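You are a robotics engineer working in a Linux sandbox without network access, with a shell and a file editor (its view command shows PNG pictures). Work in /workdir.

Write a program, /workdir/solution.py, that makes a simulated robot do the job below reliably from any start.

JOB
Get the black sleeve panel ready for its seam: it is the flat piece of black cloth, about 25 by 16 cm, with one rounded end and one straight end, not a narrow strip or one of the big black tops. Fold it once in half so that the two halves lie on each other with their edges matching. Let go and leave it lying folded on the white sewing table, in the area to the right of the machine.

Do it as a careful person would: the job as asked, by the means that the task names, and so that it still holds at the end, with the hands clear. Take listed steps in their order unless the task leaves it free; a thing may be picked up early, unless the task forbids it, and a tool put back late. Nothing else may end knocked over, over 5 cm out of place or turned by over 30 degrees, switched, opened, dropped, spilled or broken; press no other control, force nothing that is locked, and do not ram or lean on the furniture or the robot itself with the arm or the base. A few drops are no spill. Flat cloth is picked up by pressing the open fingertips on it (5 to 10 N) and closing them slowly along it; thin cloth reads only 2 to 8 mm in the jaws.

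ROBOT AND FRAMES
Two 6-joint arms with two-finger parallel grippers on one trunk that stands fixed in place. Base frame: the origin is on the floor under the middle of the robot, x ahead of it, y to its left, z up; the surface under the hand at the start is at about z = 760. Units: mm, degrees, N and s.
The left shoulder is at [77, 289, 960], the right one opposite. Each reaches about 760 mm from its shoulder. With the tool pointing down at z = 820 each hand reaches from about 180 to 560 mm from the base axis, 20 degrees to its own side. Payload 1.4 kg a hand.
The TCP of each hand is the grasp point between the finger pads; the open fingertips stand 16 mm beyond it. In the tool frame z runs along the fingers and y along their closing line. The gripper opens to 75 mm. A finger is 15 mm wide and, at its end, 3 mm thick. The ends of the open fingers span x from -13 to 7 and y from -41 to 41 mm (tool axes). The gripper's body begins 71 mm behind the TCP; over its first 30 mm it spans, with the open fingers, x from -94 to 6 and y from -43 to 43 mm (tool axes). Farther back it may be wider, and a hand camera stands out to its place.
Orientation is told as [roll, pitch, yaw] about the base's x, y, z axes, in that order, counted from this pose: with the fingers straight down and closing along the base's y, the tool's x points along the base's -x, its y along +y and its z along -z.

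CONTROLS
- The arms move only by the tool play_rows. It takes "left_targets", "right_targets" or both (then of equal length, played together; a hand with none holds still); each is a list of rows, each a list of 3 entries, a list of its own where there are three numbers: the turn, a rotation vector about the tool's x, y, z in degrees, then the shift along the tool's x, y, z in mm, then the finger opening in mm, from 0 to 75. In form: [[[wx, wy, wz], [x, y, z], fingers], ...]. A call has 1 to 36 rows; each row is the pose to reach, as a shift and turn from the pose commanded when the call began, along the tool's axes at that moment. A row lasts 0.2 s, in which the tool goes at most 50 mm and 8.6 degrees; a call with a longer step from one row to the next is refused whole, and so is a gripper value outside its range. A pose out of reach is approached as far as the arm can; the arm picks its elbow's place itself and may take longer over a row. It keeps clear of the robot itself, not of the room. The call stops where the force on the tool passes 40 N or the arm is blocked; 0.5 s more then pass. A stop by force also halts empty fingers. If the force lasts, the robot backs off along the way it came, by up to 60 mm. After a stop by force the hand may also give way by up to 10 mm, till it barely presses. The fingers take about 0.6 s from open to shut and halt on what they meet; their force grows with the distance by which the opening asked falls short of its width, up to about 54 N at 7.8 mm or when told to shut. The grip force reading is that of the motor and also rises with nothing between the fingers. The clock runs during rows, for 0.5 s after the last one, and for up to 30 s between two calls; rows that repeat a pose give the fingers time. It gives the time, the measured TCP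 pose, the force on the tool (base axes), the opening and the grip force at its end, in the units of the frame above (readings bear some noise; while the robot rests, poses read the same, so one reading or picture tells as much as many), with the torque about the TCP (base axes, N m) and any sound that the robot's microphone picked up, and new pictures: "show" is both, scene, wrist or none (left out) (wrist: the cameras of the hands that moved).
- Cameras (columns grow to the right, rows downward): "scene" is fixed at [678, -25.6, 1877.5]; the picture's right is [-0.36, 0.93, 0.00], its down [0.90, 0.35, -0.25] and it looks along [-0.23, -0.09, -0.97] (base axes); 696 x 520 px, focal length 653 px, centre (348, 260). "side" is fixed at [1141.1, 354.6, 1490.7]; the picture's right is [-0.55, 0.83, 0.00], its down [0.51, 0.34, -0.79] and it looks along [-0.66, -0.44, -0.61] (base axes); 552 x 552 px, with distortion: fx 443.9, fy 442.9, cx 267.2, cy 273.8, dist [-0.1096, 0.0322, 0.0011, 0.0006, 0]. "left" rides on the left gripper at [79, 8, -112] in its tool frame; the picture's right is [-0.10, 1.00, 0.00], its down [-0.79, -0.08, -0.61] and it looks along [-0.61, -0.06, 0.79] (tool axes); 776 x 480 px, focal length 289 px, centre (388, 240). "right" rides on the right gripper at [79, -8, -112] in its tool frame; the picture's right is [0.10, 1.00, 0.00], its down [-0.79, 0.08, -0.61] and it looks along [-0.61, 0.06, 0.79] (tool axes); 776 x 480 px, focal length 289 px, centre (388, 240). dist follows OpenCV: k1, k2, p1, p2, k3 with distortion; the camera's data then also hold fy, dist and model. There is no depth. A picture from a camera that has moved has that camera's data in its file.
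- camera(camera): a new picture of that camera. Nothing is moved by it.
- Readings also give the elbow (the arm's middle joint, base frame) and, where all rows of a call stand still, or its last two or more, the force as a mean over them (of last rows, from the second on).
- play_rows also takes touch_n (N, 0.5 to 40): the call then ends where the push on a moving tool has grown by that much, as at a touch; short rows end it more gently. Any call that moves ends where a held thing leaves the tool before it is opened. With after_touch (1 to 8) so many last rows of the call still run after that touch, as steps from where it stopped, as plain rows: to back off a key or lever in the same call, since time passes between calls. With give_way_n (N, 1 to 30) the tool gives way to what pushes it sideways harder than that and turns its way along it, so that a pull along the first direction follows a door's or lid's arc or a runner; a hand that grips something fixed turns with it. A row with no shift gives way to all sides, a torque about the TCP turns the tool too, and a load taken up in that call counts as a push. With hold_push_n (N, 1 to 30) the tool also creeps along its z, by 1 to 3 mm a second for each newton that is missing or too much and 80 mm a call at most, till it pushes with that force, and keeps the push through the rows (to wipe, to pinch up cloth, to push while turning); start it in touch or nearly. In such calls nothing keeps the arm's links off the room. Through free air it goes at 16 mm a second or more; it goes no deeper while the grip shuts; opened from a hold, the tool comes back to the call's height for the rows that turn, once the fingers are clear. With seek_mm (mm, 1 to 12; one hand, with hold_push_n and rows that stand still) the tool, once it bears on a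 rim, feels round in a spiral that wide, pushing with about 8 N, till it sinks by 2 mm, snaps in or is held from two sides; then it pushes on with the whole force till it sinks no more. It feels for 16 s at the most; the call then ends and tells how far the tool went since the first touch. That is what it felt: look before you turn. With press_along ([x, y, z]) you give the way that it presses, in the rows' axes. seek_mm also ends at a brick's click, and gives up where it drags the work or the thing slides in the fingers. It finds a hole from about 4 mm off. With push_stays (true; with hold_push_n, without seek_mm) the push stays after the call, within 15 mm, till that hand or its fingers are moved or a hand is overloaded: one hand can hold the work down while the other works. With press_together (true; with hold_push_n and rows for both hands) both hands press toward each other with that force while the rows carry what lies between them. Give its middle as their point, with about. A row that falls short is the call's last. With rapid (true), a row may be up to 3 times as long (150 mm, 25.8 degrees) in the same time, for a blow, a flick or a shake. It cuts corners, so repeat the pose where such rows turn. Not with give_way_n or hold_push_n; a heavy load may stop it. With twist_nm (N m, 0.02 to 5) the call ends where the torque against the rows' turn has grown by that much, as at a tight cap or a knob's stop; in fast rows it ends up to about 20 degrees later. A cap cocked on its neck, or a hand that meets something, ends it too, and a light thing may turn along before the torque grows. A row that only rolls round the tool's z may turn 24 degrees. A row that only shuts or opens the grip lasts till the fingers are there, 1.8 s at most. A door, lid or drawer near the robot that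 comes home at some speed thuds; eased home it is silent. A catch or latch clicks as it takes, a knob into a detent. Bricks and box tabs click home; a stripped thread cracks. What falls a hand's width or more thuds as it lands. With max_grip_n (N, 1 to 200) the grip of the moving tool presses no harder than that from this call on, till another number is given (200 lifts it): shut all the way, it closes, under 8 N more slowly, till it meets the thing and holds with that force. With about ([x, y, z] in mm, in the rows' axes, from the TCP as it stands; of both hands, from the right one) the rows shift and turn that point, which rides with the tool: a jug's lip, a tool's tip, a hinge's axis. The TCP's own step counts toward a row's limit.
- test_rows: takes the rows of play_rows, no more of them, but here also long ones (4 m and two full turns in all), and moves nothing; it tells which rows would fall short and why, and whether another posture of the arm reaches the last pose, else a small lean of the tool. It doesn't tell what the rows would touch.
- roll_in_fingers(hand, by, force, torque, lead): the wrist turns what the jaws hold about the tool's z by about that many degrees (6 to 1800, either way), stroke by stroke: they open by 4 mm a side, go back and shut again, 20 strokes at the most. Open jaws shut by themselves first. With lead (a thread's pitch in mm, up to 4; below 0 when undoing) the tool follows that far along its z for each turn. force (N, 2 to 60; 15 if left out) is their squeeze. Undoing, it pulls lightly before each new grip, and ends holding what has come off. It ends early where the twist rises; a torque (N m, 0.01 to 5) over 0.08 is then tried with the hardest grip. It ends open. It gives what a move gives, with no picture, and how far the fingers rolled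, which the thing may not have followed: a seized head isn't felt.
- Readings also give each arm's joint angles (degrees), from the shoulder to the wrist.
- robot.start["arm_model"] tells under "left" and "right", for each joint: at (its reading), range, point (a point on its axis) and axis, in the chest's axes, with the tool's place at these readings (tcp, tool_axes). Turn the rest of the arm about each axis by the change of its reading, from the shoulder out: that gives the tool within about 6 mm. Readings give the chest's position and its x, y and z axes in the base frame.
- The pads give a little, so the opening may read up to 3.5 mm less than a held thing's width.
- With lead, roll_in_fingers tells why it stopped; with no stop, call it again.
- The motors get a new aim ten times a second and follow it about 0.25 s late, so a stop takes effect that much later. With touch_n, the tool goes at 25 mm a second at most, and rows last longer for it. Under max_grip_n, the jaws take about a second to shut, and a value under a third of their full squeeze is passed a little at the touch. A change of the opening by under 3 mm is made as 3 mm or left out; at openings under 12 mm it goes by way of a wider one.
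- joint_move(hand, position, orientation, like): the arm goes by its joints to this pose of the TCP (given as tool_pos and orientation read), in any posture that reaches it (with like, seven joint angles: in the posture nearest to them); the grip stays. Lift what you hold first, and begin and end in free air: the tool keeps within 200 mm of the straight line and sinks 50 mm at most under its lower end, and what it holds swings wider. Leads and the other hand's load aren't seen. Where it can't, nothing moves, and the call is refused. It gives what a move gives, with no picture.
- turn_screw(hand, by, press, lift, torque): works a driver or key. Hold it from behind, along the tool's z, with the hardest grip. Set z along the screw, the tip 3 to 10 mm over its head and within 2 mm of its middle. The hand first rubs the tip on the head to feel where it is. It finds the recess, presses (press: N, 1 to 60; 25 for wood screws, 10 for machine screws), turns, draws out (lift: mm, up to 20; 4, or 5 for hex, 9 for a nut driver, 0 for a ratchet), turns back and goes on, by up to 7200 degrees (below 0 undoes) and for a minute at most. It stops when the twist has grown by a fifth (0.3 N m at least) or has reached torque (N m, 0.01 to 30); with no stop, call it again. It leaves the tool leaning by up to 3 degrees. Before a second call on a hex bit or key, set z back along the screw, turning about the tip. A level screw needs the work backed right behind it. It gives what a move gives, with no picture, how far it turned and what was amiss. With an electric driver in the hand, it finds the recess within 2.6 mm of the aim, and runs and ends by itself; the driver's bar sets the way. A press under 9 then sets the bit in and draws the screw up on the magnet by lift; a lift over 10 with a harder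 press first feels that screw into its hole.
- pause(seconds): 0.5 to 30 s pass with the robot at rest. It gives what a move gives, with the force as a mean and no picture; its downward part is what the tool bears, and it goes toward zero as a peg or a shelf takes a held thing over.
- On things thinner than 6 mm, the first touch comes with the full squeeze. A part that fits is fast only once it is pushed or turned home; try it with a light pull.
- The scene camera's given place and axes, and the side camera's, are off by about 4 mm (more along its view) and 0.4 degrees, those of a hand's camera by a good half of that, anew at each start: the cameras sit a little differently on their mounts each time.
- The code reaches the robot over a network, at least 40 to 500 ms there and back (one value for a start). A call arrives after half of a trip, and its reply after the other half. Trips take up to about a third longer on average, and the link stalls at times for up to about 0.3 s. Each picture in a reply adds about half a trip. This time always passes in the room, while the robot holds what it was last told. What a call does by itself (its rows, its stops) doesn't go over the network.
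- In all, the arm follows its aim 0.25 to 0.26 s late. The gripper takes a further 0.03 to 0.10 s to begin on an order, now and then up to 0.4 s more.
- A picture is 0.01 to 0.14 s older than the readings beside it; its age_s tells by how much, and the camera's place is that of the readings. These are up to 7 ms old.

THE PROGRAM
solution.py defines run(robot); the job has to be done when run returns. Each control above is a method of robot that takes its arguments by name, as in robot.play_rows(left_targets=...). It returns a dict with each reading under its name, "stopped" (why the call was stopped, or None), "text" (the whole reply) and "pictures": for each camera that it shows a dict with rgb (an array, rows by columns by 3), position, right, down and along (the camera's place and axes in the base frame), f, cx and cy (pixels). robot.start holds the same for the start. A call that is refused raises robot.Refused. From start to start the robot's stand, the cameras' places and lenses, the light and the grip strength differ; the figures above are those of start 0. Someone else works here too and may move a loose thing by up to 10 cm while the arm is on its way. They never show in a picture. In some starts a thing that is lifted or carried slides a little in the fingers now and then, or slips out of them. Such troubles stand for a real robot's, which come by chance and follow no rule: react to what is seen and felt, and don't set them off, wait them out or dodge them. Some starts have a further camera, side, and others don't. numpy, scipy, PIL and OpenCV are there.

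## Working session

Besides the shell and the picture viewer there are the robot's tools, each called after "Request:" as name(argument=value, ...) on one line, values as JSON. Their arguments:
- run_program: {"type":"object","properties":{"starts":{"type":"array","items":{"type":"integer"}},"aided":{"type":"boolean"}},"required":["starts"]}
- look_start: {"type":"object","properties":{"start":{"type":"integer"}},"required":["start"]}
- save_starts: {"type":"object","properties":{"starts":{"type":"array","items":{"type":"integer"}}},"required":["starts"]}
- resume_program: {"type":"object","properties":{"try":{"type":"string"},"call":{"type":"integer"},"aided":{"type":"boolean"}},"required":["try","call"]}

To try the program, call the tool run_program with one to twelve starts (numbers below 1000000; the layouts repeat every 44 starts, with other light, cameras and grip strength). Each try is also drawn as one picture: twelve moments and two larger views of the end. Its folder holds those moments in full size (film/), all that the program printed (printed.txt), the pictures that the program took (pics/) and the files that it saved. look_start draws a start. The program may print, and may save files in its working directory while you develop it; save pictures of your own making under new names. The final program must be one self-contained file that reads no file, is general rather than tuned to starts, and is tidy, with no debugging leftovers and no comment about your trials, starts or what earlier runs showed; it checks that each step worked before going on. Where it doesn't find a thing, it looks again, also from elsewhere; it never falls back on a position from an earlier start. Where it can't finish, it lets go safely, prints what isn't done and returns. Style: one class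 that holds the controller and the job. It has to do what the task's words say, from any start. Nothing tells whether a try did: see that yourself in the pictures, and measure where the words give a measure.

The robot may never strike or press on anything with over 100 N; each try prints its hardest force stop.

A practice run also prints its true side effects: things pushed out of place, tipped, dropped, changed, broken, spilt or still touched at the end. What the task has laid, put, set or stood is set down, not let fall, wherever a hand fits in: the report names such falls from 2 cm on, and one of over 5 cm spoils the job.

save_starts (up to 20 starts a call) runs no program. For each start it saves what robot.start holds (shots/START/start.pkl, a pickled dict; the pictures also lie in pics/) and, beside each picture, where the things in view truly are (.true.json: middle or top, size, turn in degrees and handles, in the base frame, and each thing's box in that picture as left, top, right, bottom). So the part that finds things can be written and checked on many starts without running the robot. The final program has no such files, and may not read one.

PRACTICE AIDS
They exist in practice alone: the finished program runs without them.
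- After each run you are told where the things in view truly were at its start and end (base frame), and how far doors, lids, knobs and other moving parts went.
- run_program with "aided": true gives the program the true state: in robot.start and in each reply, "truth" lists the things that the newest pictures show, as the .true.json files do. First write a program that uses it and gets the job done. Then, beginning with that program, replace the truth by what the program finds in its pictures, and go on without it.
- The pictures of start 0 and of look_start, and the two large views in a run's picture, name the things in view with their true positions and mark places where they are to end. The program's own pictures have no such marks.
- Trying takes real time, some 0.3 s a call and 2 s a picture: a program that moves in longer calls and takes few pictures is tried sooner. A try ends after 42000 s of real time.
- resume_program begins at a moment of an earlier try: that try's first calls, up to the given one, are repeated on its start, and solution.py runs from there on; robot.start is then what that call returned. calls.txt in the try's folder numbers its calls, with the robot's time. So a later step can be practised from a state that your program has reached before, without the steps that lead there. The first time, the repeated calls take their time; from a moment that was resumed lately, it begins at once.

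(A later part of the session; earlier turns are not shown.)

```bash
cd /workdir; ls; ls dev; ls runs; cat dev/lib.py
```

```text
__pycache__
dev
pics
runs
shots
solution.py
start0
a.png
base.py
common.py
core.py
dev.py
devlog.py
e1.py
e2.py
e3.py
e4.py
e5.py
g.py
job.py
kin.py
lib.py
m.png
mk.sh
mont.py
mont2.py
old
ov.py
ov0.png
ov1.png
r.png
r.py
r2.py
rep.sh
res.py
t1.py
t10.py
t2.py
t3.py
t4.py
t5.py
t6.py
t7.py
t8.py
t9.py
util.py
vis.py
x1.py
x2.py
x3.py
003_start0
004_start1
004_start3
005_start0
005_start1
006_start0
006_start2
006_start3
007_start0
007_start2
007_start3
008_start4
008_start5
008_start6
009_start11
009_start12
009_start14
009_start15
009_start17
009_start18
009_start8
009_start9
010_start19
010_start20
010_start21
010_start22
010_start23
010_start24
010_start25
010_start26
010_start27
"""Fold the black sleeve panel in half along its long axis, with both hands.

The fixed camera gives the panel's outline.  The hand cameras, matched against
that outline, tell where the fingertips truly are.  Both hands pinch the far
long edge, lift it till the cloth hangs, and roll it down onto the near edge.

A pose on the table is (turn, x, y).  In the panel's own frame the first
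coordinate runs across it, away from the robot, and the second along it.
"""
from types import SimpleNamespace

import cv2
import numpy as np
from scipy import ndimage
from scipy.optimize import least_squares
from scipy.spatial import cKDTree
from scipy.spatial.transform import Rotation

TABLE = 760.0
SIDE = {"left": 1, "right": -1}
DOWN = np.diag([-1.0, 1.0, -1.0])
UP = np.array([0.0, 0.0, 1.0])
TIP = np.array([4.0, 0.0, 16.0])  # the fingers' end, in the tool frame
JOINTS = [0, 1, 3, 4, 5, 6]  # the readings that belong to real joints
FRICTION = np.array([0.2, 0.75, 0.65, 0.4, 0.4, 0.25])  # degrees of dead band
STIFFNESS = np.array([80.0, 80, 80, 40, 10, 10])  # N m per radian
# Spread of an arm's unknown errors: joint zeros, base shift, tool shift, base turn, sag.
ERROR_PRIOR = np.diag(np.r_[[2.2] * 6, 8, 8, 4, [2] * 3, [0.4] * 3, [0.6] * 3] ** 2)


# ---------------------------------------------------------------- geometry

def rot(vector):
    return Rotation.from_rotvec(vector, degrees=True).as_matrix()


def rotvec(matrix):
    return Rotation.from_matrix(matrix).as_rotvec(degrees=True)


def flat_turn(angle):
    c, s = np.cos(np.radians(angle)), np.sin(np.radians(angle))
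    return np.array([[c, -s], [s, c]])


def place(pose, points):
    """From the panel's frame to the table."""
    return np.asarray(points, float) @ flat_turn(pose[0]).T + pose[1:]


def unplace(pose, points):
    """From the table to the panel's frame."""
    return (np.asarray(points, float) - pose[1:]) @ flat_turn(pose[0])


def above(xy, height=1.0):
    """Points at this height over the table."""
    xy = np.asarray(xy, float)
    return np.concatenate([xy, np.full(xy.shape[:-1] + (1,), TABLE + height)], -1)


def attitude(hand, turn, lean, tilt=0.0):
    """Jaws closing across the panel, the hand leaning out to its own side and
    the fingers tilted to point away from the robot."""
    return rot([0, 0, turn]) @ rot([0, -tilt, 0]) @ rot([0, 0, -90 * SIDE[hand]]) @ DOWN @ rot([0, -lean, 0])


def resample(outline, step=2.0):
    closed = np.vstack([outline, outline[:1]])
    run = np.r_[0, np.cumsum(np.linalg.norm(np.diff(closed, axis=0), axis=1))]
    at = np.linspace(0, run[-1], int(run[-1] / step), endpoint=False)
    return np.c_[np.interp(at, run, closed[:, 0]), np.interp(at, run, closed[:, 1])]


def area(outline):
    x, y = outline.T
    return 0.5 * np.sum(x * np.roll(y, -1) - y * np.roll(x, -1))


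def normals(outline):
    tangent = np.roll(outline, -2, 0) - np.roll(outline, 2, 0)
    tangent /= np.linalg.norm(tangent, axis=1)[:, None] + 1e-9
    return np.c_[tangent[:, 1], -tangent[:, 0]]


def main_axes(outline):
    """The pose of the centroid, with the second axis along the shape and to the left."""
    m = cv2.moments(outline.astype(np.float32))
    turn = np.degrees(0.5 * np.arctan2(2 * m["mu11"], m["mu20"] - m["mu02"])) % 180 - 90
    return np.array([turn, m["m10"] / m["m00"], m["m01"] / m["m00"]])


def mirror_pose(outline):
    """The pose on the outline's line of symmetry, and how far the halves differ."""
    first, tree = main_axes(outline), cKDTree(resample(outline, 0.5))

    def pose_of(x):
        return np.r_[first[0] + x[0], place(first, [x[1], 0])]

    def misfit(x):
        pose = pose_of(x)
        return tree.query(place(pose, unplace(pose, outline) * [-1, 1]))[0]

    fit = least_squares(misfit, [0.0, 0.0], loss="soft_l1")
    return pose_of(fit.x), np.sqrt(np.mean(fit.fun ** 2))


def fit_pattern(pattern, outline):
    """The pose that lays the pattern on most of the outline, and each outline point's distance from it."""
    tree, centre = cKDTree(resample(pattern, 0.5)), main_axes(outline)
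    middle = main_axes(pattern)[1:]

    def misfit(pose):
        return tree.query(unplace(pose, outline))[0]

    guesses = [np.r_[turn, centre[1:] - flat_turn(turn) @ (middle + [aside, 0])]
               for turn in centre[0] + np.array([0, -15, 15, 180, 165, 195]) for aside in (0, -30, 30)]
    best = min((least_squares(misfit, guess, loss="arctan", f_scale=4.0, max_nfev=25) for guess in guesses),
               key=lambda fit: fit.cost)
    return np.r_[(best.x[0] + 180) % 360 - 180, best.x[1:]], best.fun


def span_at(shape, along):
    """Where a shape begins and ends across the panel, at this place along it."""
    across = shape[np.abs(shape[:, 1] - along) < 2, 0]
    return np.array([across.min(), across.max()]) if len(across) else np.zeros(2)


def edge_ends(pattern):
    """For each hand, the place along the panel where the long edges end on its side."""
    return {hand: pattern[np.argmax(pattern @ [1, 0.35 * side]), 1] for hand, side in SIDE.items()}


# ------------------------------------------------------------------ vision

def project(cam, points):
    ray = np.asarray(points, float) - np.asarray(cam["position"])
    depth = np.maximum(ray @ np.asarray(cam["along"]), 1e-3)
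    x, y = ray @ np.asarray(cam["right"]) / depth, ray @ np.asarray(cam["down"]) / depth
    if "dist" in cam:
        k1, k2, p1, p2, k3 = cam["dist"]
        r2 = x * x + y * y
        gain = 1 + k1 * r2 + k2 * r2 ** 2 + k3 * r2 ** 3
        x, y = (x * gain + 2 * p1 * x * y + p2 * (r2 + 2 * x * x),
                y * gain + p1 * (r2 + 2 * y * y) + 2 * p2 * x * y)
    return np.stack([cam["cx"] - 0.5 + cam["f"] * x, cam["cy"] - 0.5 + cam.get("fy", cam["f"]) * y], -1)


def gray(cam):
    return cam["rgb"].astype(np.float32).mean(2)


def brightness(cam, xy):
    """What the camera sees at these places on the table; NaN outside its picture."""
    uv = project(cam, above(xy))
    return ndimage.map_coordinates(gray(cam), [uv[..., 1], uv[..., 0]], order=1, cval=np.nan)


def disc(size):
    return cv2.getStructuringElement(cv2.MORPH_ELLIPSE, (size, size))


def dark_shapes(cam):
    """Outlines of the broad black things on the table; cords and narrow strips are left out."""
    corner = np.array([170, -480])
    top = brightness(cam, np.moveaxis(np.mgrid[:620, :860], 0, -1) + corner)
    black, white = np.nanpercentile(top, [2, 70])
    dark = (np.nan_to_num(top, nan=white) < black + 0.35 * (white - black)).astype(np.uint8)
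    dark = cv2.morphologyEx(dark, cv2.MORPH_OPEN, disc(9))
    dark &= cv2.dilate(cv2.morphologyEx(dark, cv2.MORPH_OPEN, disc(41)), disc(41))
    shapes = []
    for contour in cv2.findContours(dark, cv2.RETR_EXTERNAL, cv2.CHAIN_APPROX_NONE)[0]:
        outline = contour[:, 0, ::-1].astype(float) + corner
        if abs(area(outline)) < 6000:
            continue
        outline = outline if area(outline) > 0 else outline[::-1]
        outline = resample(ndimage.gaussian_filter1d(outline, 2, axis=0, mode="wrap"))
        out, steps = normals(outline), np.arange(-8, 8.01, 0.25)
        profile = np.nan_to_num(brightness(cam, outline[:, None] + steps[:, None] * out[:, None]), nan=white)
        low, high = profile[:, :6].mean(1), profile[:, -6:].mean(1)
        light = np.clip((profile - low[:, None]) / np.maximum(high - low, 1)[:, None] * 5 - 2, 0, 1)
        shift = np.where(high - low > 0.3 * (white - black), 8.125 - 0.25 * light.sum(1), 0)
        outline = outline + np.clip(shift, -5, 5)[:, None] * out
        shapes.append(resample(ndimage.gaussian_filter1d(outline, 0.8, axis=0, mode="wrap")))
    return shapes


def flat_panel(shapes):
    """Pose and pattern of the shape that has the size and symmetry of the open panel."""
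    for outline in shapes:
        if 22000 < area(outline) < 42000:
            pose, misfit = mirror_pose(outline)
            pattern = unplace(pose, outline)
            width, length = np.ptp(pattern, axis=0)
            if misfit < 2.0 and 130 < width < 190 and 215 < length < 285:
                return pose, pattern
    return None


def still_there(cam, outline):
    """Whether enough of the outline shows black against white to pin it in both directions."""
    out = normals(outline)
    seen = out[brightness(cam, outline - 4 * out) < 0.4 * brightness(cam, outline + 4 * out)]
    return np.linalg.eigvalsh(seen.T @ seen)[0] > 10


def hand_view(arm, cam):
    """Dark-to-light edge points in a hand's picture, their normals, and what the fingers hide."""
    hidden = np.zeros(cam["rgb"].shape[:2], np.uint8)
    w = arm.width / 2
    finger = np.array([(7, w, 16), (7, w + 3, 16), (-13, w, 16), (-94, w, -71),
                       (6, w + 28, -55), (6, w + 28, -75), (6, w, -75)])
    body = np.array([(x, y, z) for x in (6, -20) for y in (-50, 50) for z in (-58, -120)])
    for part in (finger, finger * [1, -1, 1], body):
        corners = project(cam, arm.position + part @ arm.axes.T).astype(np.int32)
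        cv2.fillConvexPoly(hidden, cv2.convexHull(corners), 1)
    hidden = cv2.dilate(hidden, np.ones((15, 15), np.uint8)) > 0
    hidden[:7] = hidden[-7:] = hidden[:, :7] = hidden[:, -7:] = True

    image, near = cv2.GaussianBlur(gray(cam), (0, 0), 1.0), np.ones((9, 9), np.uint8)
    low, high = cv2.erode(image, near), cv2.dilate(image, near)
    slope = np.dstack([cv2.Sobel(image, cv2.CV_32F, 1, 0), cv2.Sobel(image, cv2.CV_32F, 0, 1)]) / 8
    steep = np.linalg.norm(slope, axis=2) + 1e-6
    offset = ((low + high) / 2 - image) / steep
    edge = ((low < 0.42 * high) & (high > 0.5 * np.percentile(image, 75)) & (np.abs(offset) < 0.55)
            & (steep > 0.1 * (high - low)) & ~hidden)
    towards_light = slope[edge] / steep[edge][:, None]
    return np.argwhere(edge)[:, ::-1] + towards_light * offset[edge][:, None], towards_light, hidden


def align(views, predict, guess, spread, gates):
    """Find the parameters that lay a predicted outline on the edges of the views.

    predict(x) gives, for each view, the outline's pixels and those of points just outside it.
    """
    x, prior = guess.copy(), np.linalg.inv(spread)
    if any(len(edges) == 0 for edges, _, _ in views):
        return None
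    for gate in np.repeat(gates, 2):
        pairs, in_view = [], 0
        for (edges, light, hidden), (uv, outside) in zip(views, predict(x)):
            out = np.gradient(uv, axis=0)[:, ::-1] * [1, -1]
            out *= (np.sign(np.sum(out * (outside - uv), 1)) / (np.linalg.norm(out, axis=1) + 1e-9))[:, None]
            column, row = np.clip(uv, 0, np.array(hidden.shape[::-1]) - 1).astype(int).T
            visible = ~hidden[row, column]
            distance, nearest = cKDTree(np.c_[edges, light * gate * 1.5]).query(np.c_[uv, out * gate * 1.5])
            good = visible & (distance < 1.3 * gate)
            pairs.append((good, edges[nearest[good]], light[nearest[good]]))
            in_view += visible.sum()

        def misfit(x):
            return np.concatenate([np.sum((uv[good] - edges) * light, 1)
                                   for (uv, _), (good, edges, light) in zip(predict(x), pairs)])

        error = misfit(x)
        if len(error) < 20:
            return None
        slope = np.stack([(misfit(x + dx) - error) / 1e-3 for dx in np.eye(len(x)) * 1e-3], 1)
        weight = 1 / (6 * (max(gate / 3, 0.7) ** 2 + error ** 2))
        information = slope.T @ (slope * weight[:, None])
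        x = x - np.linalg.solve(information + prior, slope.T @ (weight * error) + prior @ (x - guess))
    return SimpleNamespace(x=x, information=information, share=len(error) / in_view,
                           count=len(error), rms=np.sqrt(np.mean(misfit(x) ** 2)))


# -------------------------------------------------------------- kinematics

def arm_model(start, hand):
    model = start["arm_model"][hand]
    chest, origin = np.array(start["chest axes"]).T, np.array(start["chest position"])
    axes = np.array(model["axis"])[JOINTS] @ chest.T
    return SimpleNamespace(
        zero=np.array(model["at"])[JOINTS], limits=np.array(model["range"])[JOINTS].T,
        joint_points=np.array(model["point"])[JOINTS] @ chest.T + origin,
        joint_axes=axes / np.linalg.norm(axes, axis=1)[:, None],
        zero_position=chest @ model["tcp"] + origin,
        zero_axes=Rotation.from_matrix(chest @ np.array(model["tool_axes"]).T).as_matrix(),
        errors=np.zeros(len(ERROR_PRIOR)), spread=ERROR_PRIOR)


def forward(arm, joints):
    """The TCP's position and axes as they would be read, and the Jacobian (turn, shift)."""
    turn, shift, axes, points = np.eye(3), np.zeros(3), [], []
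    for axis, point, angle in zip(arm.joint_axes, arm.joint_points, joints - arm.zero):
        axes.append(turn @ axis)
        points.append(turn @ point + shift)
        step = rot(axis * angle)
        shift, turn = shift + turn @ (point - step @ point), turn @ step
    position, axes = turn @ arm.zero_position + shift, np.array(axes)
    return position, turn @ arm.zero_axes, np.vstack([axes.T, np.radians(np.cross(axes, position - points)).T])


def inverse(arm, position, axes, joints):
    """Joint angles for a TCP pose, and by how much they miss it."""
    for _ in range(40):
        at, at_axes, jacobian = forward(arm, joints)
        miss = np.r_[rotvec(axes @ at_axes.T), position - at]
        if np.abs(miss).max() < 0.01:
            break
        step = np.linalg.solve(jacobian.T @ jacobian + 0.01 * np.eye(6), jacobian.T @ miss)
        joints = np.clip(joints + step / max(1, np.abs(step).max() / 15), *arm.limits)
    return joints, np.abs(miss).max()


def error_basis(arm, joints):
    """How each of the arm's errors turns and shifts the true tool from where it is read."""
    position, axes, jacobian = forward(arm, joints)
    none, same = np.zeros((3, 3)), np.eye(3)
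    base_turn = np.vstack([same, np.radians(np.cross(same, position - arm.joint_points[0])).T])
    sag = jacobian[:, 1:4] * jacobian[5, 1:4] / np.radians(400)
    return np.hstack([jacobian, np.vstack([none, same]), np.vstack([none, axes]), base_turn, sag])


def true_tip(arm):
    error = error_basis(arm, arm.joints) @ arm.errors
    axes = rot(error[:3]) @ arm.axes
    return arm.position + error[3:] + axes @ TIP, axes


def true_camera(arm, cam, error=None):
    error = error_basis(arm, arm.joints) @ arm.errors if error is None else error
    turn = rot(error[:3])
    return dict(cam, position=turn @ (cam["position"] - arm.position) + arm.position + error[3:],
                **{name: turn @ cam[name] for name in ("right", "down", "along")})


def joints_for(arm, tip, axes, joints):
    """Joint angles that put the fingertips truly at this pose, and by how much they miss it."""
    error = np.zeros(6)
    for _ in range(3):
        joints, miss = inverse(arm, tip - axes @ TIP - error[3:], rot(-error[:3]) @ axes, joints)
        error = error_basis(arm, joints) @ arm.errors
    return joints, miss


def within_reach(arm, tip, axes):
    """Whether the arm gets there with its elbow still well bent."""
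    joints, miss = joints_for(arm, tip, axes, arm.joints)
    return miss < 0.5 and joints[2] > 28


def command_for(arm, tip, axes, before, push=0.0):
    """The pose to command, coming from the joint angles `before`, so that the soft joints
    end with the fingertips at this pose and pushing down with this force."""
    joints, _ = joints_for(arm, tip, axes, before)
    _, read_axes, jacobian = forward(arm, joints)
    force = -push * UP
    torque = (np.degrees(jacobian[3:]).T @ force + jacobian[:3].T @ np.cross(read_axes @ TIP, force)) / 1000
    wind = np.degrees(torque / STIFFNESS)
    lead = wind + FRICTION * np.clip((joints + wind - before) / 0.4, -1, 1)
    return forward(arm, joints + lead)[:2], joints


def calibrate(arm, cam, outline, lying):
    """Learn the arm's errors from where its camera sees the part of the outline that is lying
    on the table; False if that isn't there."""
    basis = error_basis(arm, arm.joints)
    guess = basis @ arm.errors
    spread = basis @ arm.spread @ basis.T + np.diag(np.r_[[0.15] * 3, [0.7] * 3] ** 2)
    rim, outside = above(outline[lying]), above((outline + normals(outline))[lying])

    def predict(error):
        true = true_camera(arm, cam, error)
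        return [(project(true, rim), project(true, outside))]

    gates = [60, 40, 25, 15, 8, 4, 2.5, 2][0 if np.trace(spread[3:, 3:]) > 64 else 3:]
    fit = align([hand_view(arm, cam)], predict, guess, spread, gates)
    arm.fit = fit
    if fit is None or fit.share < 0.75 or fit.rms > 0.8:
        return False
    news, inverse_spread = fit.x - guess, np.linalg.inv(spread)
    fit.surprise = news @ inverse_spread @ news
    if fit.surprise > 60:
        return False
    gain = arm.spread @ basis.T @ inverse_spread
    arm.errors = arm.errors + gain @ news
    arm.spread = arm.spread - gain @ (spread - np.linalg.inv(fit.information + inverse_spread)) @ gain.T
    return True
```

```bash
cd /workdir; cat dev/job.py; cat dev/dev.py; cat dev/x3.py; cat dev/mk.sh dev/rep.sh dev/res.py
```

```text
class Setback(Exception):
    """A step did not work; the job goes on from a new look at the table."""


class SleeveFolder:
    """The controller of both arms, and the job."""

    ROUNDS = 12  # looks at the table, each followed by the step that is then due
    PARKING = ((200.0, 430.0), (150.0, 490.0))
    LEANS = (25.0, 30.0, 35.0)  # outward lean keeps the grippers apart; more of it reaches farther
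    DEPTH, GAP = 22.0, 6.0  # in a pinch one finger stands this far on the cloth, the other this far off it
    INSET = 14.0  # of the grips, from the ends of the long edge
    ROLL = 3.0  # puts the finger that is off the cloth firmly on the table
    PINCH_PUSH, SLIDE_PUSH, SQUEEZE = 7.0, 3.0, 45.0
    TILT = 45.0  # of the fingers while they lay the upper half down
    LANDING = (18.0, 14.0)  # the fingertips let go this far from the near edge and this high

    def __init__(self, robot):
        self.robot = robot
        self.arms = {hand: arm_model(robot.start, hand) for hand in SIDE}
        self.read(robot.start)
        for arm in self.arms.values():
            arm.command, arm.opening = (arm.position, arm.axes), 75.0
        self.home, self.pattern = flat_panel(dark_shapes(robot.start["pictures"]["scene"])) or (None, None)
        self.pose = self.outline = self.lying = None
        self.steady = False

    # ---------------------------------------------------------- controller

    def read(self, reply):
        self.reply = reply
        for hand, arm in self.arms.items():
            arm.position = np.array(reply[hand + "_tool_pos"], float)
            arm.axes = Rotation.from_euler("xyz", reply[hand + "_orientation"], degrees=True).as_matrix() @ DOWN
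            arm.joints = np.array(reply[hand + "_joint angles"], float)[JOINTS]
            arm.width = reply[hand + "_gripper_width"]

    def play(self, paths, **options):
        """Play rows of (position, axes, opening) for each hand; False if the call was stopped."""
        for hand, path in paths.items():
            position, axes = self.arms[hand].command
            options[hand + "_targets"] = [
                [rotvec(axes.T @ a).tolist(), (axes.T @ (p - position)).tolist(), float(opening)]
                for p, a, opening in path]
        self.read(self.robot.play_rows(**options))
        for hand, path in paths.items():
            arm = self.arms[hand]
            arm.command = (arm.position, arm.axes) if self.reply["stopped"] else path[-1][:2]
            arm.opening = path[-1][2]
        return not self.reply["stopped"]

    def stream(self, commands, step=30.0, turn=7.0, hold=1, opening=None, **options):
        """Take the hands together through their lists of commanded poses."""
        paths = {hand: [] for hand in commands}
        ends = {hand: [self.arms[hand].command] + poses for hand, poses in commands.items()}
        for legs in zip(*(zip(poses, poses[1:]) for poses in ends.values())):
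            moves = [(p, a, q - p, rotvec(a.T @ b)) for (p, a), (q, b) in legs]
            rows = 1 + int(max(max(np.linalg.norm(d) / step, np.linalg.norm(w) / turn) for _, _, d, w in moves))
            for hand, (p, a, d, w) in zip(commands, moves):
                width = self.arms[hand].opening if opening is None else opening
                paths[hand] += [(p + d * k, a @ rot(w * k), width) for k in np.arange(1, rows + 1) / rows]
        for path in paths.values():
            path += path[-1:] * hold
        for first in range(0, len(path), 36):
            last = first + 36 >= len(path)
            if not self.play({hand: rows[first:first + 36] for hand, rows in paths.items()},
                             **(options if last else {})):
                return False
        return True

    def follow(self, *stations, **options):
        """Move the fingertips through true poses; a station is {hand: (tip, axes[, push])}."""
        commands = {hand: [] for hand in stations[0]}
        for hand in commands:
            joints = self.arms[hand].joints
            for station in stations:
                tip, axes, *push = station[hand]
                command, joints = command_for(self.arms[hand], tip, axes, joints, *push)
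                commands[hand].append(command)
        return self.stream(commands, **options)

    def settle(self, station, rounds=2):
        """Take out what the joints' friction has left of the way to a station."""
        for _ in range(rounds):
            commands = {}
            for hand, (tip, axes) in station.items():
                arm = self.arms[hand]
                if np.linalg.norm((true_tip(arm)[0] - tip) * [1, 1, 0.4]) > 1.5:
                    goal, _ = joints_for(arm, tip, axes, arm.joints)
                    left = goal - arm.joints
                    lag = inverse(arm, *arm.command, arm.joints)[0] - arm.joints
                    way = np.sign(left)
                    lead = np.where(np.abs(left) > 0.08, way * np.maximum(way * lag, 0.8 * FRICTION), lag - left)
                    commands[hand] = [forward(arm, goal + lead)[:2]]
            if not commands or not self.stream(commands, hold=0):
                return

    def fingers(self, openings, hands=SIDE, **options):
        """Take the jaws through these openings while the arms stand still."""
        return self.play({hand: [(*self.arms[hand].command, w) for w in openings] for hand in hands}, **options)

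    def shifted(self, offset, hands=SIDE):
        """The station that lies this far from where the fingertips are."""
        tips = {hand: true_tip(self.arms[hand]) for hand in hands}
        return {hand: (tip + offset, axes) for hand, (tip, axes) in tips.items()}

    def station(self, spots, height, tilt=0.0, leans=None, pose=None):
        """Each hand over its spot of the panel's frame."""
        pose = self.pose if pose is None else pose
        return {hand: (above(place(pose, spot), height),
                       attitude(hand, pose[0], leans[hand] if leans else self.LEANS[0], tilt))
                for hand, spot in spots.items()}

    def reaches(self, *stations):
        return all(within_reach(self.arms[hand], *goal) for station in stations for hand, goal in station.items())

    def move(self, *stations, **options):
        if not self.follow(*stations, **options):
            raise Setback("a hand was stopped on its way")

    def press(self, stations, push):
        """Set the fingertips down at the first station and take them on through the others, pushing down."""
        pushing = [{hand: (*goal, push) for hand, goal in station.items()} for station in stations]
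        self.move(stations[0], *pushing, step=6)

    def holding(self):
        return [hand for hand, arm in self.arms.items() if arm.opening == 0 and arm.width > 0.5]

    def let_go(self):
        """Open the jaws that are shut, near the table if they hold the cloth."""
        for hand in self.holding():
            height = true_tip(self.arms[hand])[0][2] - TABLE
            self.follow(self.shifted((15 - height) * UP, [hand]), step=8)
        shut = [hand for hand, arm in self.arms.items() if arm.opening < 12]
        if shut:
            self.fingers([self.DEPTH + self.GAP] * 2, shut)

    def park(self, x, y, **options):
        """Raise the hands and take them to the sides, clear of the work and of the cameras' view."""
        low = [hand for hand, arm in self.arms.items() if true_tip(arm)[0][2] < TABLE + 70]
        if low:
            self.follow(self.shifted(75 * UP, low), step=20, hold=0)
        self.follow({hand: (above([x, side * y], 170), DOWN) for hand, side in SIDE.items()}, step=40, **options)

    # ------------------------------------------------------------- looking

    def overviews(self):
        """Pictures of the table from the fixed cameras, with the hands in one place after another."""
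        for x, y in self.PARKING:
            self.park(x, y, show="scene")
            yield self.reply["pictures"].get("scene") or self.robot.camera(camera="scene")["pictures"]["scene"]
        if "side" in self.robot.start["pictures"]:
            yield self.robot.camera(camera="side")["pictures"]["side"]

    def find_outline(self):
        for picture in self.overviews():
            shapes = dark_shapes(picture)
            if self.pattern is None:
                self.home, self.pattern = flat_panel(shapes) or (None, None)
            if self.pattern is None:
                continue
            away = {np.linalg.norm(main_axes(shape)[1:] - self.home[1:]): shape for shape in shapes
                    if 0.25 < area(shape) / area(self.pattern) < 1.15}
            if away and min(away) < 230:
                return away[min(away)]
        raise Setback("the sleeve panel was not found")

    def survey(self):
        """Find the panel and tell how it lies: "folded", "flat" or "untidy"."""
        before, self.outline = self.outline, self.find_outline()
        self.steady = before is not None and cKDTree(before).query(self.outline)[0].max() < 4
        for arm in self.arms.values():
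            arm.spread = ERROR_PRIOR
        share = area(self.outline) / area(self.pattern)
        if 0.42 < share < 0.54:
            for side in (1, -1):
                half = resample(np.c_[side * np.maximum(side * self.pattern[:, 0], 0), self.pattern[:, 1]])
                if fit_pattern(half, self.outline)[1].max() < 14:
                    return "folded"
        self.pose, distances = fit_pattern(self.pattern, self.outline)
        if abs(self.pose[0]) > 90:
            self.pattern, self.pose[0] = -self.pattern, self.pose[0] - 180 * np.sign(self.pose[0])
        self.lying = distances < 4
        return "flat" if share > 0.88 and distances.max() < 22 else "untidy"

    def sight(self, station, overview=False, **options):
        """Go to a station, check that the panel is where it was seen, and calibrate the hands on it."""
        overview = overview and not self.steady
        self.move(station, show="both" if overview else "wrist", **options)
        pictures = self.reply["pictures"]
        if (overview and not still_there(pictures["scene"], self.outline)) or not all(
                calibrate(self.arms[hand], pictures[hand], self.outline, self.lying) for hand in station):
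            for arm in self.arms.values():
                arm.errors = np.zeros_like(arm.errors)
            raise Setback("the panel was not seen where it was expected")

    def track(self, within):
        """Update the panel's pose from this much of its near side, which still lies on the table."""
        lying = self.pattern[:, 0] < self.pattern[:, 0].min() + within
        rim, outside = self.pattern[lying], (self.pattern + normals(self.pattern))[lying]
        pictures = [(arm, self.reply["pictures"][hand]) for hand, arm in self.arms.items()]
        cams = [true_camera(*picture) for picture in pictures]

        def predict(pose):
            return [(project(cam, above(place(pose, rim))), project(cam, above(place(pose, outside))))
                    for cam in cams]

        fit = align([hand_view(*picture) for picture in pictures], predict, self.pose,
                    np.diag([5.0, 15, 15]) ** 2, [40, 25, 15, 8, 4, 3])
        self.fit = fit
        if fit is not None and fit.share > 0.6:
            self.pose = fit.x

    # --------------------------------------------------------------- steps

    def pinch_station(self, spots, height, leans=None, pose=None, depth=DEPTH):
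        """The open jaws astride the edge at these spots."""
        side = np.sign(next(iter(spots.values()))[0])
        middles = {hand: spot + [side * (self.GAP - depth) / 2, 0] for hand, spot in spots.items()}
        return self.station(middles, height, -side * self.ROLL, leans, pose)

    def pinch(self, spots, leans=None, depth=DEPTH):
        """Press the open fingertips down on the edge and close them; raises if a hand comes up empty."""
        self.sight(self.pinch_station(spots, 8, leans, depth=depth), step=12, opening=depth + self.GAP)
        self.settle(self.pinch_station(spots, 8, leans, depth=depth))
        for _ in range(3):
            self.press([self.pinch_station(spots, 0, leans, depth=depth)], self.PINCH_PUSH)
            if self.fingers([0] * 4, spots, max_grip_n=self.SQUEEZE):
                break
            for hand in spots:
                arm = self.arms[hand]
                arm.opening = arm.width if arm.width > 3 else 0
        self.carry(self.shifted(10 * UP, spots), self.shifted(25 * UP, spots), step=6)

    def carry(self, *stations, **options):
        arrived = self.follow(*stations, **options)
        if not arrived or len(self.holding()) < len(stations[0]):
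            raise Setback("the cloth did not stay in the fingers")

    def plan_grips(self, pose):
        """Spots on the far long edge and the hands' leans, for the panel at this pose; None if out of reach."""
        shape = unplace(self.pose, self.outline)
        spots, leans = {}, {}
        for hand, end in edge_ends(self.pattern).items():
            along = end - SIDE[hand] * self.INSET
            spots[hand] = np.array([span_at(shape, along)[1], along])
            leans[hand] = next((lean for lean in self.LEANS if self.reaches(
                self.pinch_station({hand: spots[hand]}, 0, {hand: lean}, pose))), None)
        return None if None in leans.values() else (spots, leans)

    def work_pose(self):
        """Where the panel first lay, square to the robot, or as much nearer as the hands need."""
        for nearer in range(0, 200, 20):
            pose = np.array([0, self.home[1] - nearer, self.home[2]])
            if self.plan_grips(pose + [0, 30, 0]):
                break
        return pose

    def slide(self, goal):
        """Drag the flat panel to a pose under the open fingertips; False if they can't reach it."""
        for across in (35, 0, -35, -55) if goal[1] > self.pose[1] else (-35, -55, 0, 35):
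            spots = {hand: np.array([across, end - SIDE[hand] * 20]) for hand, end in edge_ends(self.pattern).items()}
            way = [self.station(spots, 0, pose=pose) for pose in np.linspace(self.pose, goal, 4)]
            if abs(self.pose[0]) < 45 and self.reaches(*way):
                self.sight(self.station(spots, 110), overview=True, opening=20)
                self.sight(self.station(spots, 45))
                self.move(self.station(spots, 8), step=12, hold=0)
                self.press(way, self.SLIDE_PUSH)
                self.move(self.shifted(20 * UP), step=10, hold=0)
                return True
        return False

    def open_out(self):
        """Take the panel by a single layer of a long edge, let it hang, and lay it down flat."""
        shape, ends = unplace(self.pose, self.outline), edge_ends(self.pattern)
        choices = []
        for along in np.arange(ends["right"] + self.INSET, ends["left"] - self.INSET, 8):
            seen, whole = span_at(shape, along), span_at(self.pattern, along)
            single = 2 * np.ptp(seen) - np.ptp(whole)
            choices += [(min(single, 35) - 0.1 * abs(along), single, np.array([edge, along]))
                        for edge, due in zip(seen, whole) if abs(edge - due) < 6]
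        for _, single, spot in sorted(choices, key=lambda choice: -choice[0]):
            hands = sorted(SIDE, key=lambda hand: -SIDE[hand] * place(self.pose, spot)[1])
            hand = next((hand for hand in hands if self.reaches(self.pinch_station({hand: spot}, 0))), None)
            if hand:
                break
        else:
            raise Setback("no free edge of the panel is within reach")
        self.sight(self.station({hand: spot + [0, 30 * SIDE[hand]]}, 110), overview=True)
        self.sight(self.station({hand: spot}, 45))
        self.pinch({hand: spot}, depth=np.clip(single - 6, 12, self.DEPTH))
        goal = np.array([0, min(self.home[1], 440), self.home[2]])
        lift = self.station({hand: [0, spot[1]]}, 170)
        way = [self.station({hand: [across, spot[1]]}, height, tilt, pose=goal) for across, height, tilt in
               ((75, 190, 0), (75, 135, 0), (45, 100, 10), (0, 55, 20), (-40, 25, 25), (-60, 12, 25))]
        self.carry(lift, *way, step=10)
        self.let_go()
        self.move(self.shifted(np.array([-20, 0, 25]), [hand]), step=8, hold=0)

    def fold(self, spots, leans):
        """Pinch the far edge with both hands, lift it, and roll it down onto the near edge."""
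        self.sight(self.station({hand: [0, along + 45 * SIDE[hand]] for hand, (_, along) in spots.items()}, 110),
                   overview=True, opening=self.DEPTH + self.GAP)
        self.sight(self.station({hand: [20, along] for hand, (_, along) in spots.items()}, 45, self.TILT, leans))
        self.sight(self.station({hand: spot - [10, 0] for hand, spot in spots.items()}, 45, 0, leans))
        self.pinch(spots, leans)
        widths = {hand: -span_at(self.pattern, along)[0] for hand, (_, along) in spots.items()}
        half = np.mean(list(widths.values()))

        def over(reach, height, slope, tilt, hands=SIDE):
            """The grips this far beyond the near edge and this high, the cloth rising to them at this slope."""
            station = {}
            for hand in hands:
                dx, dz = (widths[hand] - half) * flat_turn(slope)[:, 0]
                spot = [reach - half + dx, spots[hand][1] - SIDE[hand]]
                station.update(self.station({hand: spot}, height + dz, tilt, leans))
            return station

        # The lift draws the lower half outward, onto the far half of where the panel first lay.
        span, start = 2 * half - self.DEPTH, self.pose.copy()
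        self.pose[1] = self.home[1] + half + 5
        pulled = span + start[1] - self.pose[1]
        try:
            self.carry(over(max(pulled, 60), 55, 60, 0), over(66, 80, 85, 10), step=6, turn=4)
            self.carry(over(50, 80, 95, self.TILT), step=6, turn=4, show="wrist")
            self.track(53)
            self.carry(over(44, 62, 120, self.TILT), over(32, 40, 145, self.TILT), step=6, show="wrist")
        except Setback:
            hands = self.holding()
            if hands:
                self.follow(*(over(*place, hands) for place in
                              ((60, 90, 85, 25), (span - 15, 55, 45, 25), (span, 20, 10, 25))), step=8)
            raise
        self.track(58)
        landing = over(*self.LANDING, 180, self.TILT)
        if not self.follow(landing, step=5):
            self.follow(landing, step=5)
        self.settle(landing)
        self.fingers([12, 12])
        back = np.r_[-flat_turn(self.pose[0])[:, 0], 0]
        self.move(self.shifted(12 * back + 6 * UP), self.shifted(30 * back + 25 * UP), step=6, hold=0)

    def advance(self, state):
        """Take the step that is due for a panel in this state."""
        if state == "flat":
            turn, outward, aside = self.pose - np.r_[0, self.home[1:]]
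            grips = self.plan_grips(self.pose)
            if grips and abs(turn) < 12 and -70 < outward < 60 and abs(aside) < 25:
                return self.fold(*grips)
            if self.slide(self.work_pose()):
                return
        self.open_out()

    def run(self):
        trouble = "the halves do not lie on each other"
        for rounds_left in range(self.ROUNDS, -1, -1):
            try:
                state = self.survey()
                if state == "folded":
                    print("The sleeve panel lies folded in half on the table.")
                    return
                if rounds_left:
                    self.advance(state)
            except (Setback, self.robot.Refused) as setback:
                trouble = str(setback)
                self.let_go()
        print(f"Not done: the sleeve panel is not folded in half ({trouble}).")

import pickle,os,sys,json,traceback
np.set_printoptions(precision=1,suppress=True,linewidth=220)
START=int(os.path.basename(os.getcwd()).split('start')[-1].split('_')[0]) if 'start' in os.getcwd() else 0
_cal=calibrate
def calibrate(arm,*a):
    ok=_cal(arm,*a); f=arm.fit
    J.note('  cal',ok,f and f"n {f.count} share {f.share:.2f} rms {f.rms:.2f} sur {getattr(f,'surprise',-1):.0f}")
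    return ok
_st=still_there
def still_there(cam,o):
    ok=_st(cam,o); J.note('  still',ok); return ok
class Dev(SleeveFolder):
    def __init__(s,robot):
        s._fh=open('notes.txt','w'); s._log=[]; super().__init__(robot)
    def note(s,*a): print(*a,file=s._fh,flush=True)
    def play(s,paths,**kw):
        f=sys._getframe(1); names=[]
        while f and f.f_code.co_name!='run':
            if f.f_code.co_name not in ('stream','follow','move','advance','overviews','find_outline'): names.append(f.f_code.co_name)
            f=f.f_back
        ok=super().play(paths,**kw); s.record('.'.join(names[::-1][-2:])); return ok
    def record(s,tag):
        r=s.reply
        s._log.append((tag,dict(r),{h:dict(vars(a)) for h,a in s.arms.items()},dict(pose=s.pose,pattern=s.pattern,outline=s.outline,home=s.home)))
        t=f"#{len(s._log)} {tag} t={r['clock']} {(r['stopped'] or '')[:70]}"
        for h,a in s.arms.items():
            tip,R=true_tip(a); t+=f" |{h[0]} {tip} Fz {r[h+'_wrist_force'][2]:.0f} w {a.width} g {r[h+'_gripper_force']:.0f}"
        p=[x for x in r.get('truth',[]) if 'sleeve' in x['name']]
        if p and 'own_corners' in p[0]:
            c=np.array(p[0]['own_corners']).astype(int); c[:,2]-=760; u=f"{c.tolist()} top {p[0]['top_z']-760:.0f} open {p[0]['lies_open']}".replace(', ',',')
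            if u!=getattr(s,'_u',''): t+='\n      '+u
            s._u=u
        s.note(t)
    def track(s,*a):
        ok=super().track(*a); f=s.fit; s.note('  track',ok,f and f"{f.x} n {f.count} share {f.share:.2f} rms {f.rms:.2f}"); return ok
    def survey(s):
        r=super().survey(); s.note('  SURVEY',r,s.pose,'area',round(area(s.outline)/area(s.pattern),3),'lying',None if s.lying is None else round(s.lying.mean(),2)); return r
    def let_go(s):
        if sys.exc_info()[1]: s.note('SETBACK',sys.exc_info()[1])
        super().let_go()
    def dump(s): pickle.dump((s.robot.start,s._log),open('log.pkl','wb'))
def run(robot):
    global J
    J=Dev(robot); cfg=dict(CFG.get(START,CFG.get('*',{})))
    for k in list(cfg):
        if k.isupper(): setattr(J,k,cfg.pop(k))
    try: experiment(J,**cfg)
    except Exception: J.note(traceback.format_exc()); print(traceback.format_exc().splitlines()[-1])
    J.dump()
def experiment(J,shove=None,slip=None,landing=None,skew=None):
    """shove: displace the panel first; slip: (carry call, hands) opened once; landing: first fold lands there"""
    if shove is not None:
        J.survey(); J.slide(J.pose+shove)
    if slip:
        carry=J.carry; n=[0]
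        def c(*a,**k):
            n[0]+=1
            if n[0]==slip[0]:
                J.note('INJECT',slip); J.fingers([14,14,14],slip[1]); J.follow(J.shifted(25*UP,slip[1])); J.fingers([0,0],slip[1])
                if len(J.holding())<2: raise Setback('injected')
            return carry(*a,**k)
        J.carry=c
    if landing:
        fold=J.fold; good=J.LANDING
        def f(*a):
            J.LANDING=landing; J.fold=fold
            try: fold(*a)
            finally: J.LANDING=good
        J.fold=f
    J.run()
#!/bin/bash
cd /workdir/dev; (cat lib.py job.py dev.py $1; echo "CFG=$2") > ../solution.py; python3 -m py_compile ../solution.py; date
#!/bin/bash
# rep.sh run pattern
for d in /workdir/runs/$1*; do echo "== $(basename $d)"; awk -v p="$2" '/^      \[/{if(k)print;next} {k=($0~p); if(k)print}' $d/notes.txt | sed -E "s/ t=[0-9.]* / /; s/ +/ /g; s/\[ /[/g; s/ \]/]/g" | cut -c1-170; done
import pickle,glob,sys,numpy as np,re
np.set_printoptions(precision=0,suppress=True,linewidth=200)
for d in sorted(sum([glob.glob(f'/workdir/runs/{p}*') for p in sys.argv[1:]],[]),key=lambda d:(d.split('_')[0],int(re.findall(r'start(\d+)',d)[0]))):
    st,L=pickle.load(open(d+'/log.pkl','rb')); r=L[-1][1]
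    p=[t for t in r['truth'] if 'sleeve' in t['name']][0]; c=np.array(p['own_corners']); N=open(d+'/notes.txt').read()
    w=[(l[1]['left_gripper_width'],l[1]['right_gripper_width']) for l in L if l[0].endswith('carry')]
    print(d[14:],'open',p['lies_open'],'top',p['top_z']-760,'cuff',c[1]-c[0],'shoulder',c[2]-c[3],'near x',c[[0,3],0],'w',w[:1],w[-1:],'stops',N.count('stopped'),'setbacks',N.count('SETBACK'))
```

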